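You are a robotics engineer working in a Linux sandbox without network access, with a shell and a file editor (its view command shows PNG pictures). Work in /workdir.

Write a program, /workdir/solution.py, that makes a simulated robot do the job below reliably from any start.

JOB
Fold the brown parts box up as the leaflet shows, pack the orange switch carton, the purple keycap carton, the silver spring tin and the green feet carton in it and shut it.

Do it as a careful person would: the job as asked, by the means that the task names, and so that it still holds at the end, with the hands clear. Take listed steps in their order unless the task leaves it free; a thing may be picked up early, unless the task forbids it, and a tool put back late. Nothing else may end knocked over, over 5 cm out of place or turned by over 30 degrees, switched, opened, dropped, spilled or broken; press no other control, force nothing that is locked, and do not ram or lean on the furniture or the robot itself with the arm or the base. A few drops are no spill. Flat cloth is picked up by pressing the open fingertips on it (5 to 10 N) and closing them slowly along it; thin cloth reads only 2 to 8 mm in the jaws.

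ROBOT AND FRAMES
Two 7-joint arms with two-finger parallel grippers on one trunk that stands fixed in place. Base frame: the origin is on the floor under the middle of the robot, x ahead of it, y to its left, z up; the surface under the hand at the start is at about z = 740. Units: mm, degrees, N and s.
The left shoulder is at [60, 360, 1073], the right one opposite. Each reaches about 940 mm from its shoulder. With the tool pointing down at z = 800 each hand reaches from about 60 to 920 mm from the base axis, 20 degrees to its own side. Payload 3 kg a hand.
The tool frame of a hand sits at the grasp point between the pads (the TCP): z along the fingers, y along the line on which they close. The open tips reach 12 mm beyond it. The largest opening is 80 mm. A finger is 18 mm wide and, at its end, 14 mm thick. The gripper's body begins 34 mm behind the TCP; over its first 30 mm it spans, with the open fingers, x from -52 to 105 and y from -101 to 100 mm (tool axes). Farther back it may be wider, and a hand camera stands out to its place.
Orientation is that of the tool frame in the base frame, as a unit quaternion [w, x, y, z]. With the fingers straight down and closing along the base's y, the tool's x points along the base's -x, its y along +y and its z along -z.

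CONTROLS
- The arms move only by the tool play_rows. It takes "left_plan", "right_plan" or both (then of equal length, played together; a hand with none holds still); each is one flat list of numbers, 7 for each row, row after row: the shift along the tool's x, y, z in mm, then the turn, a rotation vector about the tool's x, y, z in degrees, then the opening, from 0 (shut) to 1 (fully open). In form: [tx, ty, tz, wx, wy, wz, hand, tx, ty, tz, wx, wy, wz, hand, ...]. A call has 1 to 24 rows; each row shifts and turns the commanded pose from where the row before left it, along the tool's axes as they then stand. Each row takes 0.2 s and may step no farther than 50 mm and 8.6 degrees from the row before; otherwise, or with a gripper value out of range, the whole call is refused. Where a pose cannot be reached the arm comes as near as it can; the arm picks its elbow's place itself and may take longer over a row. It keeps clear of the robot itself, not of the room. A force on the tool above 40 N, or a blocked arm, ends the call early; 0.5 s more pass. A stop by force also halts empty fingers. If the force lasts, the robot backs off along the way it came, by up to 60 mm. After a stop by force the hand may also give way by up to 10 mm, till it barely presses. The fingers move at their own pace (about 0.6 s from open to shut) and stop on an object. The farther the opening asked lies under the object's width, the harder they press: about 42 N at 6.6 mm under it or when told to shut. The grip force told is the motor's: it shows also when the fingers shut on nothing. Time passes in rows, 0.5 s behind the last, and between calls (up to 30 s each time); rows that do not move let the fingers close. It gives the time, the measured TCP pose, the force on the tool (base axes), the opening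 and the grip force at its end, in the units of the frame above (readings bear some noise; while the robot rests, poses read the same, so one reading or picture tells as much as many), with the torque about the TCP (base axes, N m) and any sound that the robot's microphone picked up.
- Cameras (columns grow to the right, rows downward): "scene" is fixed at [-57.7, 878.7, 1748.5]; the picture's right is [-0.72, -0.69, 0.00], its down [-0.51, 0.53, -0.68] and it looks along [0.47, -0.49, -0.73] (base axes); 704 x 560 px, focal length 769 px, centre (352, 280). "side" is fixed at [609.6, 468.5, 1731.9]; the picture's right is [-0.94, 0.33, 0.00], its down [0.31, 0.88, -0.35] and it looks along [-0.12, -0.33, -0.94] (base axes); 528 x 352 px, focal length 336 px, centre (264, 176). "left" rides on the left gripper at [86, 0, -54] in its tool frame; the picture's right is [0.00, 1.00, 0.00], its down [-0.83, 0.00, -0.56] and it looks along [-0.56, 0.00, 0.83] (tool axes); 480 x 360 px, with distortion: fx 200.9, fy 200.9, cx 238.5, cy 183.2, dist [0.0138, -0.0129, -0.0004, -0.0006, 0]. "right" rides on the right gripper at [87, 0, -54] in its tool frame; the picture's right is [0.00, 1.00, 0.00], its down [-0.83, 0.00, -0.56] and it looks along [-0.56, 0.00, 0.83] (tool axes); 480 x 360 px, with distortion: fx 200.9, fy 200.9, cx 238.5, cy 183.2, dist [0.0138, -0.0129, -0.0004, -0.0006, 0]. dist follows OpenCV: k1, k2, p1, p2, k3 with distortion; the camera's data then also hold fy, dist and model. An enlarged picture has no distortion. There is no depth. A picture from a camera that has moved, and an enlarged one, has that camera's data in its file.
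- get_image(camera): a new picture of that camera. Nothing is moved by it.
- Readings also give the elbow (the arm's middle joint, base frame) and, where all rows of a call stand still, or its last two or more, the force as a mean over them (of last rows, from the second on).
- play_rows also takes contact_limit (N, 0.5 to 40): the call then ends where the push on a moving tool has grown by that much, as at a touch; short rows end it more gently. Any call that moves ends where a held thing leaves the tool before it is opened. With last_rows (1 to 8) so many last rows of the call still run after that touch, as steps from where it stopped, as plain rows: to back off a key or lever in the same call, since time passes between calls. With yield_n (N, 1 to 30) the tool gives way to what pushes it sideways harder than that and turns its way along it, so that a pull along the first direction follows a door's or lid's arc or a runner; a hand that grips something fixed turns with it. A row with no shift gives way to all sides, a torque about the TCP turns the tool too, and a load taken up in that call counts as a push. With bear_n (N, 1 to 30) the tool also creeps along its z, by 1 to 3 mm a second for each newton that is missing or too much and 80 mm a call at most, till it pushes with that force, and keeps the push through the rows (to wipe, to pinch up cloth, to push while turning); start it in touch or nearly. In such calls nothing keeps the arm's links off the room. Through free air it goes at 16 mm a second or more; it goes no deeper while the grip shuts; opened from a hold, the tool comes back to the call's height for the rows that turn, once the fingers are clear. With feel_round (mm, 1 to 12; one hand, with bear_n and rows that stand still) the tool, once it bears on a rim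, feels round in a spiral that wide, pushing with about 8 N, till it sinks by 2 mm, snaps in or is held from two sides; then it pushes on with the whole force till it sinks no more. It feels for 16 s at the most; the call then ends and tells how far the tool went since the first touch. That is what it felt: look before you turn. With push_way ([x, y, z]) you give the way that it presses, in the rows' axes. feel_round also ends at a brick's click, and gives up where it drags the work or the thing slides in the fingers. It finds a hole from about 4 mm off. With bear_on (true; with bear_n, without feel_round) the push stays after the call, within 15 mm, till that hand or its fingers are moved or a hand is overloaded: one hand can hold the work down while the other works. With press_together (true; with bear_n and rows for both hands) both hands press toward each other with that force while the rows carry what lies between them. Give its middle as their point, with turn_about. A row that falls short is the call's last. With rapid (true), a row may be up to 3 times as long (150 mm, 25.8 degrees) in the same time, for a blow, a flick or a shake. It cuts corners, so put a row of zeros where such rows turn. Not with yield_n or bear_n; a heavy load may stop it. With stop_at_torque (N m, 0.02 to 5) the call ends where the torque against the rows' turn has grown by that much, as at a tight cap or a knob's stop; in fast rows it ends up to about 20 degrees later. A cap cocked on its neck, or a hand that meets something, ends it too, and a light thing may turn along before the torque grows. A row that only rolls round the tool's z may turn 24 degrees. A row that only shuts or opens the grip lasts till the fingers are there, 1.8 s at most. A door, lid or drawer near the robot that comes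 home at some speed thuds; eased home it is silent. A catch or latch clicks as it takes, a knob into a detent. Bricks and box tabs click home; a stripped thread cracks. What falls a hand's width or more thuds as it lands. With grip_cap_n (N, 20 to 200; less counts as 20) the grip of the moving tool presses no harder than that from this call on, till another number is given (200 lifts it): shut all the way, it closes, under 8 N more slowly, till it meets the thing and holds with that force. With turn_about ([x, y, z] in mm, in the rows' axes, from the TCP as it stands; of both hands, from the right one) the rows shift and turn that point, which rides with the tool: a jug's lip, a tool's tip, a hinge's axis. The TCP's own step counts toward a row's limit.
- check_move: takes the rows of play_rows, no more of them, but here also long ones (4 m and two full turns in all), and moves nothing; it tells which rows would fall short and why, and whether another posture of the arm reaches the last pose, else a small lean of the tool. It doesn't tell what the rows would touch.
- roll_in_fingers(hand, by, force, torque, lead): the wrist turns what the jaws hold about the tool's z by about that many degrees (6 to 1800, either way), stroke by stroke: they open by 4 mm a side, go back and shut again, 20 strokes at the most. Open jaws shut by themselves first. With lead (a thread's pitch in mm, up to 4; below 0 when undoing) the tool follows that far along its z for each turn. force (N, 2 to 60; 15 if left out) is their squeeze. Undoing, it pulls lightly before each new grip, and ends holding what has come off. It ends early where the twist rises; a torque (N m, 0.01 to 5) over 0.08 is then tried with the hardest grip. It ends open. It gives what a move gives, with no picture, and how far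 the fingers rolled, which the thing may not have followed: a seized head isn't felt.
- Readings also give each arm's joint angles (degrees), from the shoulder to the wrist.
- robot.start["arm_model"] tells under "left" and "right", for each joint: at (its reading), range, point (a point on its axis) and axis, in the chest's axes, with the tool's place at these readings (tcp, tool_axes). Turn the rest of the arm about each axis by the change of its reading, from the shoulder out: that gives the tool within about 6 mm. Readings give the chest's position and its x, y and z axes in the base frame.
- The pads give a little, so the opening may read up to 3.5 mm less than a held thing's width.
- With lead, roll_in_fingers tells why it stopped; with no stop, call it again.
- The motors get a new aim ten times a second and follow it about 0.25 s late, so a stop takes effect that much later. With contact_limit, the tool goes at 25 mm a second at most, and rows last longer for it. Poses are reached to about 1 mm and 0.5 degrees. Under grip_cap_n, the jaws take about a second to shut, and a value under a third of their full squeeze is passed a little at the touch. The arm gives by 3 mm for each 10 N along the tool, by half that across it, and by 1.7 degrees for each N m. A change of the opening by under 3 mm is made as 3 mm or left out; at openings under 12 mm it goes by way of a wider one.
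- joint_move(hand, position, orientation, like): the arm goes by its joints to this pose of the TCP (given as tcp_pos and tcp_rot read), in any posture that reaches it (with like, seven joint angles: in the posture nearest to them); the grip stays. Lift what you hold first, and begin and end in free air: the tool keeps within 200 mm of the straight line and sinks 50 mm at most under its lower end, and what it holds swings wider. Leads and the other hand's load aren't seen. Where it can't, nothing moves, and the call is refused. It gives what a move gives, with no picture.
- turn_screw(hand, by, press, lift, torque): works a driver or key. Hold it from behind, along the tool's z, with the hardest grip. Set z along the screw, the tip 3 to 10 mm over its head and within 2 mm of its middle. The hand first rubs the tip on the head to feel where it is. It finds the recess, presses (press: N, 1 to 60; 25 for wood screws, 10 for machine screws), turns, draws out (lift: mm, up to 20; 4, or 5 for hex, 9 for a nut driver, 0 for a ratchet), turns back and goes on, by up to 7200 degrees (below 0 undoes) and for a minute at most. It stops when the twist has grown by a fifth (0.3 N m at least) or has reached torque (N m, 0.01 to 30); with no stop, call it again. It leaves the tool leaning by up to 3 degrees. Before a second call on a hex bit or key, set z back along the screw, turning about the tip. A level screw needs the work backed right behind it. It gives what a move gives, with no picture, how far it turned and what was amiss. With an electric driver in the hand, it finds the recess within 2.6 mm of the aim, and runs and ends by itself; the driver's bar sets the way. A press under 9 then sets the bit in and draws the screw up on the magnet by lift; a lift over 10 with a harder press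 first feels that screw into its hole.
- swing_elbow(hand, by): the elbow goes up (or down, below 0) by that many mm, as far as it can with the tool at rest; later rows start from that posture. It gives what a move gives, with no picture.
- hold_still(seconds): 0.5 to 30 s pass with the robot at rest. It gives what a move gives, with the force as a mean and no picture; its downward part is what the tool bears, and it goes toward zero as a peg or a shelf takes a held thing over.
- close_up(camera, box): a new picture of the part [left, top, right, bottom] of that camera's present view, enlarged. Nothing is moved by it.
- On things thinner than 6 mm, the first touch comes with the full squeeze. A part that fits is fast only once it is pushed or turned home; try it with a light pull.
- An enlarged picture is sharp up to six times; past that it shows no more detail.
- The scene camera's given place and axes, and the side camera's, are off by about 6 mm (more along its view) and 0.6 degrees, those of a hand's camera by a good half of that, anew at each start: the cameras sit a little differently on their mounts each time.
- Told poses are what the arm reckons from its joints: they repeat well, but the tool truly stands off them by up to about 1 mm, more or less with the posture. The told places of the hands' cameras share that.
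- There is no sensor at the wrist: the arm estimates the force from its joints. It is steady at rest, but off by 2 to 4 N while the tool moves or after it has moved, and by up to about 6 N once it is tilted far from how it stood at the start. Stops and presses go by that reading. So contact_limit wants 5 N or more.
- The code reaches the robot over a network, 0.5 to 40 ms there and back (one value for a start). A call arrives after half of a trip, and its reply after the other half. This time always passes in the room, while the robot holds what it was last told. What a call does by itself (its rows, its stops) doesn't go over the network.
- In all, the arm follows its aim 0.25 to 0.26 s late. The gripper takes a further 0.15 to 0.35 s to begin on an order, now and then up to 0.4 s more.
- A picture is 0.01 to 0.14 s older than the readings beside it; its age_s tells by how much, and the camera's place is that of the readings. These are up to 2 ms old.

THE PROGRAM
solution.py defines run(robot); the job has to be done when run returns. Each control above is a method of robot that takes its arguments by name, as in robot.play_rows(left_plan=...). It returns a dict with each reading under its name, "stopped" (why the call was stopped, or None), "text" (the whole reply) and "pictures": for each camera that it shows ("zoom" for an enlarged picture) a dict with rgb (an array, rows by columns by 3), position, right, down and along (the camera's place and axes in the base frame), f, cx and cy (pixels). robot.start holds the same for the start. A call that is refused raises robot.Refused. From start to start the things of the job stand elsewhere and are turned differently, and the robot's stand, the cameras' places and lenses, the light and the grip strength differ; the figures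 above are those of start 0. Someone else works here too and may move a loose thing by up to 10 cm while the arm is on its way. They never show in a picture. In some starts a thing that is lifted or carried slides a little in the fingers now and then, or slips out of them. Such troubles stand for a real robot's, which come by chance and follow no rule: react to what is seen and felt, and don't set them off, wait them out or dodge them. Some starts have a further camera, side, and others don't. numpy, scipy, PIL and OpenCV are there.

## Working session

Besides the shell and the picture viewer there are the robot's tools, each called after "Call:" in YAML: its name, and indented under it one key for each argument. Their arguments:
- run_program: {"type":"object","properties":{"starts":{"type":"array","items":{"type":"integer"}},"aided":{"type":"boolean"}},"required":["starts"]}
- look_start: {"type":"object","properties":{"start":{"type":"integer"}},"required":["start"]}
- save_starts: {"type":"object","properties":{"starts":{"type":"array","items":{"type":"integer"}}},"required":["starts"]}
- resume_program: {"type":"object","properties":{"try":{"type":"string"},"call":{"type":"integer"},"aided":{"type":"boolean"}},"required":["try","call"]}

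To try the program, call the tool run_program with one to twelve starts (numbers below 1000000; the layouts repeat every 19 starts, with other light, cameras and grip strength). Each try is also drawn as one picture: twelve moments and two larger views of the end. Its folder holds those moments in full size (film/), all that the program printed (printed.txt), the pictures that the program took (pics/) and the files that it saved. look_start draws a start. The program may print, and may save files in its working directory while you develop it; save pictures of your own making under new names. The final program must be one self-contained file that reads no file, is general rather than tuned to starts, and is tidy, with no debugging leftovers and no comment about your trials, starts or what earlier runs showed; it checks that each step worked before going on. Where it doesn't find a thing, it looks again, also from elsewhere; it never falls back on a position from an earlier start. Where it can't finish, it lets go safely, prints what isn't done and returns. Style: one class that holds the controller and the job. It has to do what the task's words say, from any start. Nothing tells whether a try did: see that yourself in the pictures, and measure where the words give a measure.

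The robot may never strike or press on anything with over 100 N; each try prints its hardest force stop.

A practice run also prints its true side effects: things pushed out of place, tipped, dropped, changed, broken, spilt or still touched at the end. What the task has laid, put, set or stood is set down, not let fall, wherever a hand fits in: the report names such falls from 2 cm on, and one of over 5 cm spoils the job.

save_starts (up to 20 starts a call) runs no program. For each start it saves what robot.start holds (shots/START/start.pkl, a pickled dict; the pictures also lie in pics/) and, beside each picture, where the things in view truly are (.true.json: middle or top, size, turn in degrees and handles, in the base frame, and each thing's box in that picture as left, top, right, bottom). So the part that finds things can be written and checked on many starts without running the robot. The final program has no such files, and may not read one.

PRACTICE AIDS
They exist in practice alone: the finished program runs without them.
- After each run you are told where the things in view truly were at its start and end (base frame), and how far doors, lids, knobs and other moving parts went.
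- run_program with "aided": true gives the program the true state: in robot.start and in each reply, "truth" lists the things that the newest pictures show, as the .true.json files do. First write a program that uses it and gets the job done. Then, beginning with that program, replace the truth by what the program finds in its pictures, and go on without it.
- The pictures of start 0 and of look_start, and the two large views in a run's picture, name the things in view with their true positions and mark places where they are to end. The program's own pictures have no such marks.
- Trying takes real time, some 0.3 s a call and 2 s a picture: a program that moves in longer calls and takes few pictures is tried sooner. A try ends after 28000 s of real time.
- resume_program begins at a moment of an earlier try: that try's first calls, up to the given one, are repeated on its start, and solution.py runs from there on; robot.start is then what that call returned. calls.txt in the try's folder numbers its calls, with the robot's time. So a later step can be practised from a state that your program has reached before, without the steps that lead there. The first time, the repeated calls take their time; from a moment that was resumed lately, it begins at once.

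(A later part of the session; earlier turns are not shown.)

```bash
cd /workdir; cat src/e_fold.py
```

```text
    def regroup(self):
        """Let go and bring each arm to its own side in its plain posture."""
        self.let_go()
        for hand in HANDS:
            with suppress(Setback):
                self.settle(hand, self.aside(hand))

    # ---------------------------------------------------------------- holding and moving the box

    @staticmethod
    def reach(hand, pose):
        """How far the wrist is from the shoulder in a base-frame pose; the arm is straight at 719."""
        along = pose[1][:, 2]
        back = vec(60, 360 * HANDS[hand], 1073) - pose[0] + WRIST * along
        return np.hypot(np.linalg.norm(np.cross(back, along)) - 88, back @ along)

    def strain(self, hand, pose, nearest=250):
        """How near a base-frame pose comes to the limits of the arm; over 0 it is hardly within them."""
        reach = self.reach(hand, pose)
        return max(reach - 700, nearest - reach, 3 * (abs(self.wrist(hand, pose)[2]) - 155))

    def pin(self, hand, pose):
        self.approach(hand, pose, 115)
        self.move(hand, [shifted(pose, 4 * Z)])
        free = self.force(hand)[2]
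        self.move(hand, [shifted(pose, -0.5 * Z)], 1)
        self.move(hand, [shifted(pose, -9 * Z)], 2)
        push = max(self.force(hand)[2] - free, 10)
        self.nudge(hand, -Z * np.clip(9 * (23 / push - 1), 0, 5), step=2)

    def unpin(self, hand, height=88):
        self.nudge(hand, (self.lag(hand)[2] + 5) * Z, step=3)
        self.rise(hand, height)

    @staticmethod
    def on_side(s, tilt, y=0, lean=0, camera=270):
        """The pose that pinches the side wall at s, which stands at the angle `tilt`."""
        out, up = 25 * circle(tilt)
        return tip((s * (96.5 + out), y, CARD / 2 + up), rot(Y, s * (90 - tilt)) @ tool(camera, 90, lean), 0)

    @staticmethod
    def on_front(camera=0):
        return tip((0, -58.2, 27), tool(camera), 0)

    def pinch(self, hand, pose, thickness=CARD, opening=48, press=0):
        """Come down along the fingers round a wall, grip it and press it down by `press`."""
        back = shifted(pose, -35 * pose[1][:, 2], opening)
        self.approach(hand, back)
        self.move(hand, [back, shifted(pose, 0, opening)], 25)
        self.move(hand, [pose])
        if not max(0.6, thickness - 4) < self.width(hand) < thickness + 4:
            raise Setback('the fingers missed the card')
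        if press:
            self.move(hand, [shifted(pose, -press * Z)], 1.5)

    def unpinch(self, hand, opening=40, press=0):
        if press:
            self.nudge(hand, press * Z)
        self.nudge(hand, opening=opening)
        self.nudge(hand, -40 * self.aim[hand][1][:, 2])
        self.rise(hand)

    def is_at(self, place):
        return np.abs(self.box[:2] - place[:2]).max() < 15 and abs(wrap(self.box[2] - place[2])) < 6

    def slide(self, place, grips, thickness):
        """Slide the box toward a place by the (hand, pose) that gets it farthest, clear of leaflet and tray."""
        middle = vec(0, 45, 0)
        a, b = self.at(middle), self.at(middle, place)
        stations = []
        for t in np.linspace(0, 1, 31):
            yaw = self.box[2] + t * wrap(place[2] - self.box[2])
            box = vec(*(a + (b - a) * t - rot(Z, yaw) @ middle)[:2], yaw)
            corners = np.vstack(self.panels(box, self.angle))
            dodge = vec(min(0, self.leaflet - corners[:, 0].max()), max(0, self.tray + 12 - corners[:, 1].min()), 0)
            stations.append(box + dodge * min(1, 6 * t))

        def within_reach(grip):
            hand, pose = grip
            return list(itertools.takewhile(lambda box: self.strain(hand, self.to_base(pose, box)) < 0, stations))

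        hand, pose = grip = max(grips, key=lambda grip: len(within_reach(grip)))
        way = within_reach(grip)
        if len(way) < 2:
            raise Impasse('the box is out of reach')
        self.stand_aside(other(hand))
        self.pinch(hand, pose, thickness)
        self.play({hand: [self.to_base(shifted(pose, 3 * Z), box) for box in way]}, 15)
        self.box = way[-1]
        self.unpinch(hand, press=-3)

    def slide_by_side(self, place):
        sides = [(name, s) for name, s in (('left', -1), ('right', 1)) if self.angle[f'{name} side'] > 60]
        self.slide(place, [(hand, self.on_side(s, self.angle[f'{name} side'], camera=camera))
                           for name, s in sides for hand in (name, other(name)) for camera in (270, 90)], CARD)

    def slide_by_front(self, place):
        self.slide(place, [(hand, self.on_front(camera)) for hand in ('right', 'left') for camera in (0, 180)], 10)

    # ---------------------------------------------------------------- folding

    def stand_up(self, names):
        """Raise and crease one of these flat panels, with the hands in the roles that give them most room."""
        self.settle_arms(ELBOWS_OUT)
        role = next((role for role in self.roles(names) if self.can_play(self.rehearsal(role))), None)
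        if role is None:
            raise Impasse(f'the arms cannot get at the {" or the ".join(names)}')
        self.tried.append(role)
        holder = other(role.worker)
        self.stand_aside(holder)
        self.hover(role.worker, self.waiting(role), 130)
        if self.angle[role.name] < 28:
            self.pin(holder, self.pinning(role, 68))
            self.angle[role.name] = 42
            self.lift_edge(role)
            self.unpin(holder, 30)
        self.pin(holder, self.pinning(role, 30))
        self.angle[role.name] = 81 if 'side' in role.name else 90
        self.crease(role)
        self.unpin(holder)

    def roles(self, names):
        """The ways to raise these panels, the best first. The holder can only slant while nothing stands."""
        stances = [(0, 0)]
        if max(self.angle.values()) < 60:
            stances += [(slant, y) for slant in (60, -60) for y in (0, 35, -35)]
        roles = [Role(name, worker, camera, slant, y if 'side' in name else 182) for name in names
                 for worker in HANDS for camera in (270, 90) for slant, y in stances]
        roles = [role for role in roles if not role.slant or abs(self.pinning(role, 68)[0][1]) < 40]
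        return sorted(roles, key=self.room, reverse=True)

    def rehearsal(self, role):
        """The chief poses of raising a panel in order, each with its hand."""
        worker, holder = role.worker, other(role.worker)
        moves = [(holder, self.to_box(self.aside(holder))), (worker, shifted(self.waiting(role), 118 * Z))]
        if self.angle[role.name] < 28:
            clear = shifted(self.on_edge(role, role.length + 45, 0), 76 * Z)
            moves += [(holder, shifted(self.pinning(role, 68), 70 * Z)), (holder, self.pinning(role, 68)),
                      (worker, clear), (worker, self.on_edge(role, role.length + 6, 0)),
                      (worker, self.on_edge(role, 0, 45, 6, 44)), (worker, clear)]
        return moves + [(holder, self.pinning(role, 30)), (worker, shifted(self.beside(role, 10), 56 * Z)),
                        (worker, self.beside(role)), (worker, self.on_face(role, 160)),
                        (worker, shifted(self.on_face(role, 75), 40 * Z))]

    def room(self, role):
        """How well a role suits: arms apart and well within their limits, a free table, not tried in vain."""
        moves = [(hand, self.to_base(pose)) for hand, pose in self.rehearsal(role)]
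        last = dict(moves[:-1])
        arms = [np.linspace((60, 360 * side), (last[hand][0] - WRIST * last[hand][1][:, 2])[:2], 20)
                for hand, side in HANDS.items()]
        apart = np.linalg.norm(arms[0][:, None] - arms[1], axis=2).min()
        strain = max(self.strain(hand, pose, 330) for hand, pose in moves)
        landing = self.at(self.on_edge(role, role.length + 60, 0)[0])
        crowded = max(0, self.edge + 10 - landing[0], self.tray + 15 - landing[1], landing[0] + 60 - self.leaflet)
        repeats = sum(1 + (tried[:2] == role[:2]) + (tried == role) for tried in self.tried if tried.name == role.name)
        cramped = 3 * max(0, 50 - apart) + 3 * max(0, strain) + 0.1 * max(strain, -100) + 10 * crowded
        skew = 0.3 * abs(role.slant) + 0.3 * abs(role.y) + 0.1 * abs(self.wrist(*moves[1])[2])
        return apart + 2 * self.angle[role.name] - cramped - skew - 25 * repeats

    def waiting(self, role):
        camera = role.camera if self.angle[role.name] < 28 else role.outward
        return tip((role.sign * 195, role.y, 0), tool(camera), OPEN)

    @staticmethod
    def pinning(role, x):
        """The pose in which the holder's fingertips touch the flat card, x from its middle on the far side."""
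        away = role.outward + 180 + role.slant
        y = min(role.y, 164)
        x, lean = (62, 21) if role.slant else (x, 15)
        spot = vec(-role.sign * x, y + 42 * heading(away)[1], CARD + 8.5 * circle(lean)[1])
        return tip(spot, tool(away, away, lean), 48)

    @staticmethod
    def on_edge(role, out, up, lean=2.5, opening=OPEN):
        """The pose in which the worker's outer pad is so far out from the panel's crease and so high."""
        spot = role.crease + vec(role.sign * out, 0, up)
        return pad(spot, tool(role.camera, role.outward, lean), opening, role.outward)

    @staticmethod
    def on_face(role, angle):
        """The pose in which the worker's shut fingers push on the outside of the panel at this angle."""
        out, (c, n) = heading(role.outward), circle(angle)
        spot = role.crease + vec(0, 4, CARD / 2) + (37 if 'side' in role.name else 31) * (c * out + n * Z)
        return against(spot, n * out - c * Z, tool(role.outward, role.outward, 15))

    @staticmethod
    def beside(role, off=0):
        """The pose in which the worker's shut fingers stand just under the edge of the half-raised panel."""
        spot = role.crease + vec(role.sign * (role.length + 2 + off), 4, CARD / 2 + 0.4 * role.length)
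        return against(spot, heading(role.outward), tool(role.outward, role.outward, 15))

    def lift_edge(self, role):
        """Press a pad against the edge of a flat panel and carry the edge up round its crease, twice."""
        hand, s, length, at = role.worker, role.sign, role.length, partial(self.on_edge, role)

        def arc(radius, angles, **how):
            return [at(radius * circle(a)[0], table + radius * circle(a)[1], **how) for a in angles]

        self.hover(hand, at(length + 45, 0))
        self.move(hand, [at(length + 6, 15), at(length + 6, 5)])
        self.move(hand, [at(length + 6, -1.5)], 1)
        table = self.lag(hand)[2] - 1.5
        radius = length - 4.5
        self.move(hand, [at(length + 6, table - 1), at(radius, table - 1)], 1)
        radius -= np.clip(1.3 * (4.8 - s * self.lag(hand)[0]), 0, 4)
        self.move(hand, [at(radius, table + up) for up in (-1, -1, 1, 3)] + arc(radius, range(8, 41, 4)), 5)
        narrow = {'lean': 6, 'opening': 44}
        self.move(hand, [at(length + 7, 30)] + [at(length + 7, up, **narrow) for up in (30, 30, 8)], 8)
        radius = length - 5.5
        self.move(hand, [at(length + 6, table + 3, **narrow)], 3)
        for _ in range(4):
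            self.move(hand, [at(radius, table + 3, **narrow)], 2)
            if s * self.lag(hand)[0] > 1.2:
                break
            self.box[:2] = self.at(-2 * s * X)[:2]
        self.move(hand, arc(radius, range(8, 81, 4), **narrow), 3)
        self.wait(4)
        self.move(hand, arc(radius + 3, (70, 60, 50), **narrow) + [at(length + 5, 0.7 * length, **narrow)], 8)
        self.hover(hand, at(length + 45, 0, opening=0))

    def crease(self, role):
        """Push a raised panel well past upright and hold it there, so that it springs back to upright."""
        hand, peak = role.worker, 140 if 'side' in role.name else 154
        self.hover(hand, self.beside(role, 10))
        self.move(hand, [shifted(self.beside(role, 10), 25 * Z), self.beside(role)])
        self.move(hand, [self.on_face(role, angle) for angle in np.linspace(38, peak, 16)], 6)
        self.wait(7)
        self.move(hand, [self.on_face(role, angle) for angle in np.linspace(peak, 75, 10)], 10)
        self.rise(hand)

    def fold_ears(self, side):
        """Pinch each ear of a side and turn it in round its crease, while the other hand holds the other side."""
        s, holder = -HANDS[side], other(side)
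        c, n = circle(83)
        up, inward = vec(s * c, 0, n), vec(-s * n, 0, c)

        def at(t, angle, opening=0, back=0):
            along = t * Y * circle(angle)[0] + inward * circle(angle)[1]
            R = np.column_stack([-along, np.cross(up, along), -up])
            return tip(vec(s * 96.5, t * 58, CARD / 2) + 39 * along + (32 + back) * up, R, opening)

        self.settle_arms(ELBOWS_OUT)
        self.pinch(holder, self.on_side(-s, 77), press=3)
        for t, name in ((-1, f'{side} front ear'), (1, f'{side} back ear')):
            start = self.angle[name]
            if start < 65:
                self.pinch(side, at(t, start), opening=32)
                self.angle[name] = 85
                self.move(side, [at(t, a) for a in np.linspace(start, 145, 19)[1:]])
                self.wait(8)
                self.move(side, [at(t, a) for a in np.linspace(145, 85, 9)[1:]])
                self.unpinch(side, 28)
        self.unpinch(holder, press=3)

    def rock(self, hand, grip, wall, peak, rest):
        """Tip the box over the crease of a long wall by `peak` for a while; the wall then springs back to `rest`.

        The hand bears down over that crease and drags it on, so the box rolls over even if it turns in the fingers.
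        """
        _, crease, azimuth, _ = PANELS[wall]
        grip = shifted(grip, 7 * Z)

        def tipped(t, push=1):
            R = rot(heading(azimuth + 90), t * peak)
            drag, press = np.interp(t, (0.5, 1), (0, 14)), np.interp(t, (0.05, 0.25, 0.75, 1), (0, 6, 6, 3))
            return crease + R @ (grip[0] - crease) + push * (drag * heading(azimuth) - press * Z), R @ grip[1], 0

        way = np.linspace(0, 1, round(peak / 5) + 1)
        self.pinch(hand, grip)
        self.angle[wall] = rest
        self.move(hand, [tipped(t) for t in way[1:]])
        self.wait(8)
        self.move(hand, [tipped(t, 0) for t in way[-2::-1]])
        self.unpinch(hand)

    def start_front_wall(self):
        self.rock('right', self.on_side(1, 88, y=-44, lean=30), 'front wall', 59, 30)

    @staticmethod
    def astride(y, z, opening, lean=0):
        """The pose with a finger on each side of the front wall and the inner pad's end at (y, z)."""
        return pad((50, y, z), tool(0, 270, lean), opening, 90)

    def rolling(self, total, wall, off=0, opening=None):
        """The pose in which a pad bears on the inner wall when the three front creases add up to `total`."""
        def way(angle):
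            return circle(180 - angle)

        radius = np.interp(total, [28, 60, 100, 130, 160, 190, 215, 270], [26, 33, 36, 32, 31, 34, 39, 41])
        lean, normal = np.interp(total, [190, 250], [25, 0]), -way(total + 90)
        y, z = (vec(-61.5, 1.5) + 49.3 * way(wall) + 6.7 * way((wall + total) / 2) + radius * way(total)
                + normal * (off + 1.5 + max(0, -13.5 * circle(lean) @ normal)))
        return self.astride(y, z, opening or (48 if total < 190 else min(48, (y + 65) / circle(lean)[0])), lean)

    def way_to_roll(self):
        """The poses that lead to where rolling begins, and the front wall's angle and the creases' total there.

        An inner wall that already hangs over would drag the ears along, so then the outer finger first stands it up.
        """
        wall, hook = self.angle['front wall'], self.angle['wall top'] + self.angle['inner wall']
        if wall + hook < 55:
            return [self.astride(y, 32, 48, 25) for y in (-180, -160)], 28, 28
        if hook < 88:
            return [self.rolling(wall + hook, wall, off, 68) for off in (25, 12, 3)], wall, wall + hook
        out, up = 49.3 * circle(wall)
        spots = [(-69.5 - out, up - 10, OPEN)] + [(-64.5, 38, opening) for opening in range(80, 47, -4)]
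        return [pad((50, y, z), tool(0, 270, 25), opening, 270) for y, z, opening in spots], 89, 190

    def lock_front_wall(self):
        """Roll front wall, wall top and inner wall over the ears with one finger, then press the tabs home."""
        entry, wall, bent = self.way_to_roll()
        totals = np.arange(max(bent, 40), 246, 5)
        upright = np.clip(bent + 2 * (89 - wall), bent + 10, max(200, bent + 20))
        walls = 89 - (89 - wall) * np.clip((upright - totals) / (upright - bent), 0, 1) ** 1.35
        self.pinch('left', self.on_side(-1, 88, y=10, lean=30), press=3)
        self.approach('right', entry[0], 88 if bent < 55 else 100)
        self.angle.update(LOCKED)
        self.move('right', entry, 45 if bent < 55 else 10)
        self.move('right', list(map(self.rolling, totals, walls)), 5, may_lose=True)
        if any(self.press_tabs() for _ in range(3)):
            self.locked = LOCKED
            self.move('right', [self.astride(-44, 14, 28)], 4, may_lose=True)
        else:
            self.move('right', [self.rolling(total, 89, 12, OPEN) for total in range(245, 184, -15)], 8, may_lose=True)
        self.unpinch('left', press=3)
        self.hover('left', self.to_box(self.lookout('left')))
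        self.rise('right')

    def press_tabs(self):
        """Squeeze the double wall upright, ease the grip so that the pads can slide, and bear down on its top.

        The hand rises while it squeezes, which keeps the tabs from digging into the floor.
        """
        self.clicks = 0
        self.move('right', [self.astride(-40, 11, 26)] * 4, 3, may_lose=True)
        for z in range(12, 28, 3):
            self.move('right', [self.astride(-58, z, 0)] * 5, 3, may_lose=True)
            if self.width('right') < 11:
                break
        else:
            return False
        self.wait(1)
        eased = max(0, min(self.width('right'), 9.4) - 1.3)
        self.nudge('right', opening=eased, may_lose=True)
        self.move('right', [shifted(self.astride(-58, 4, 0), 0, eased)], 1.5, may_lose=True)
        for _ in range(8):
            self.nudge('right', -2 * Z, step=1, may_lose=True)
            if self.force('right')[2] > 26:
                break
        return self.clicks > 0

    @staticmethod
    def on_lid(back, lid, along=113):
        """The point so far along the lid when back wall and lid are folded by these angles."""
        return vec(0, *(vec(61.5, 1.5) + 49 * circle(back) + along * circle(back + lid)))

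    def fold_back_wall(self):
        self.stand_aside('right')
        self.rock('left', self.on_side(-1, 89, y=36, lean=-35), 'back wall', 92, 40)

    def crease_flap(self):
        """Take the flap between the fingers and turn it over, while swinging the lid open by it."""
        def bite(lid, flap, opening=0, back=0):
            crease = vec(-45, 61.5, 1.5) + 161 * vec(0, *circle(lid))
            return tip(crease + (24 + back) * vec(0, *circle(flap)), tool(180, 90, 90 - flap), opening)

        lid = self.angle['back wall'] + 0.7 * self.angle['lid']
        flap = sum(self.angle[name] for name in ('back wall', 'lid', 'lid flap'))
        self.stand_aside('left')
        self.pinch('right', self.on_front(), 10, 40)
        self.hover('left', bite(lid, flap, OPEN, 70), 230)
        self.move('left', [bite(lid, flap, OPEN, back) for back in (70, 0)], 20)
        self.move('left', [bite(lid, flap)])
        if self.width('left') < 0.6:
            raise Setback('the fingers missed the flap')
        self.angle.update({'back wall': 15, 'lid': 0, 'lid flap': 60})
        self.move('left', [bite(*angles) for angles in np.linspace((lid, flap), (8, 110), 16)[1:]])
        self.wait(5)
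        self.move('left', [bite(*angles) for angles in np.linspace((8, 110), (16, 78), 7)[1:]])
        self.unpinch('left')
        self.unpinch('right')

    def seat_tabs(self):
        """Press on the inner edge of the wall top over both tabs, which every grip on that wall draws up a little."""
        self.stand_aside('left')
        self.pin('right', tip((0, -50.5, 51), tool(270), OPEN))
        self.wait(3)
        if self.lag('right')[2] < 6:
            raise Setback('the fingers missed the wall top')
        self.angle.update({'wall top': 90, 'inner wall': 89.5})
        self.unpin('right')

    def standing(self, *names, least):
        return lambda: all(self.angle[name] > least for name in names)

    def bring(self, place):
        slide = self.slide_by_front if self.locked else self.slide_by_side
        self.achieve('slide the box into place', partial(self.is_at, place), partial(slide, place))

    @property
    def across(self):
        """The place where the right hand has the front of the box and the left hand the lid."""
        return vec(max(500, self.edge + 140), max(150, self.tray + 135), -25)

    def fold_walls(self):
        sides = ['left side', 'right side']
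        place = vec(min(max(490, self.edge + 175), self.leaflet - 265), max(200, self.tray + 180), -90)
        self.achieve('raise a side', lambda: max(self.angle[name] for name in sides) > 70,
                     lambda: self.stand_up(sides), 6)
        for name in sides:
            self.bring(place)
            self.achieve(f'raise the {name}', self.standing(name, least=70), partial(self.stand_up, [name]))
        for side in HANDS:
            self.bring(place)
            self.achieve(f'fold the {side} ears in', self.standing(f'{side} front ear', f'{side} back ear', least=64),
                         partial(self.fold_ears, side))
        self.achieve('start the front wall', self.standing('front wall', least=22), self.start_front_wall)
        self.bring(place)
        self.achieve('lock the front wall', lambda: self.locked, self.lock_front_wall)

    def fold_lid(self):
        self.bring(self.across)
        self.achieve('fold the back wall', self.standing('back wall', least=30), self.fold_back_wall)
        self.achieve('fold the flap', self.standing('lid flap', least=40), self.crease_flap)
        for name in ('left lid wing', 'right lid wing'):
            self.bring(vec(max(455, self.edge + 85), max(180, self.tray + 175), -90))
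            self.achieve(f'raise the {name}', self.standing(name, least=84), partial(self.stand_up, [name]))
        self.bring(self.across)
        self.achieve('seat the tabs', self.standing('wall top', least=85), self.seat_tabs)
```

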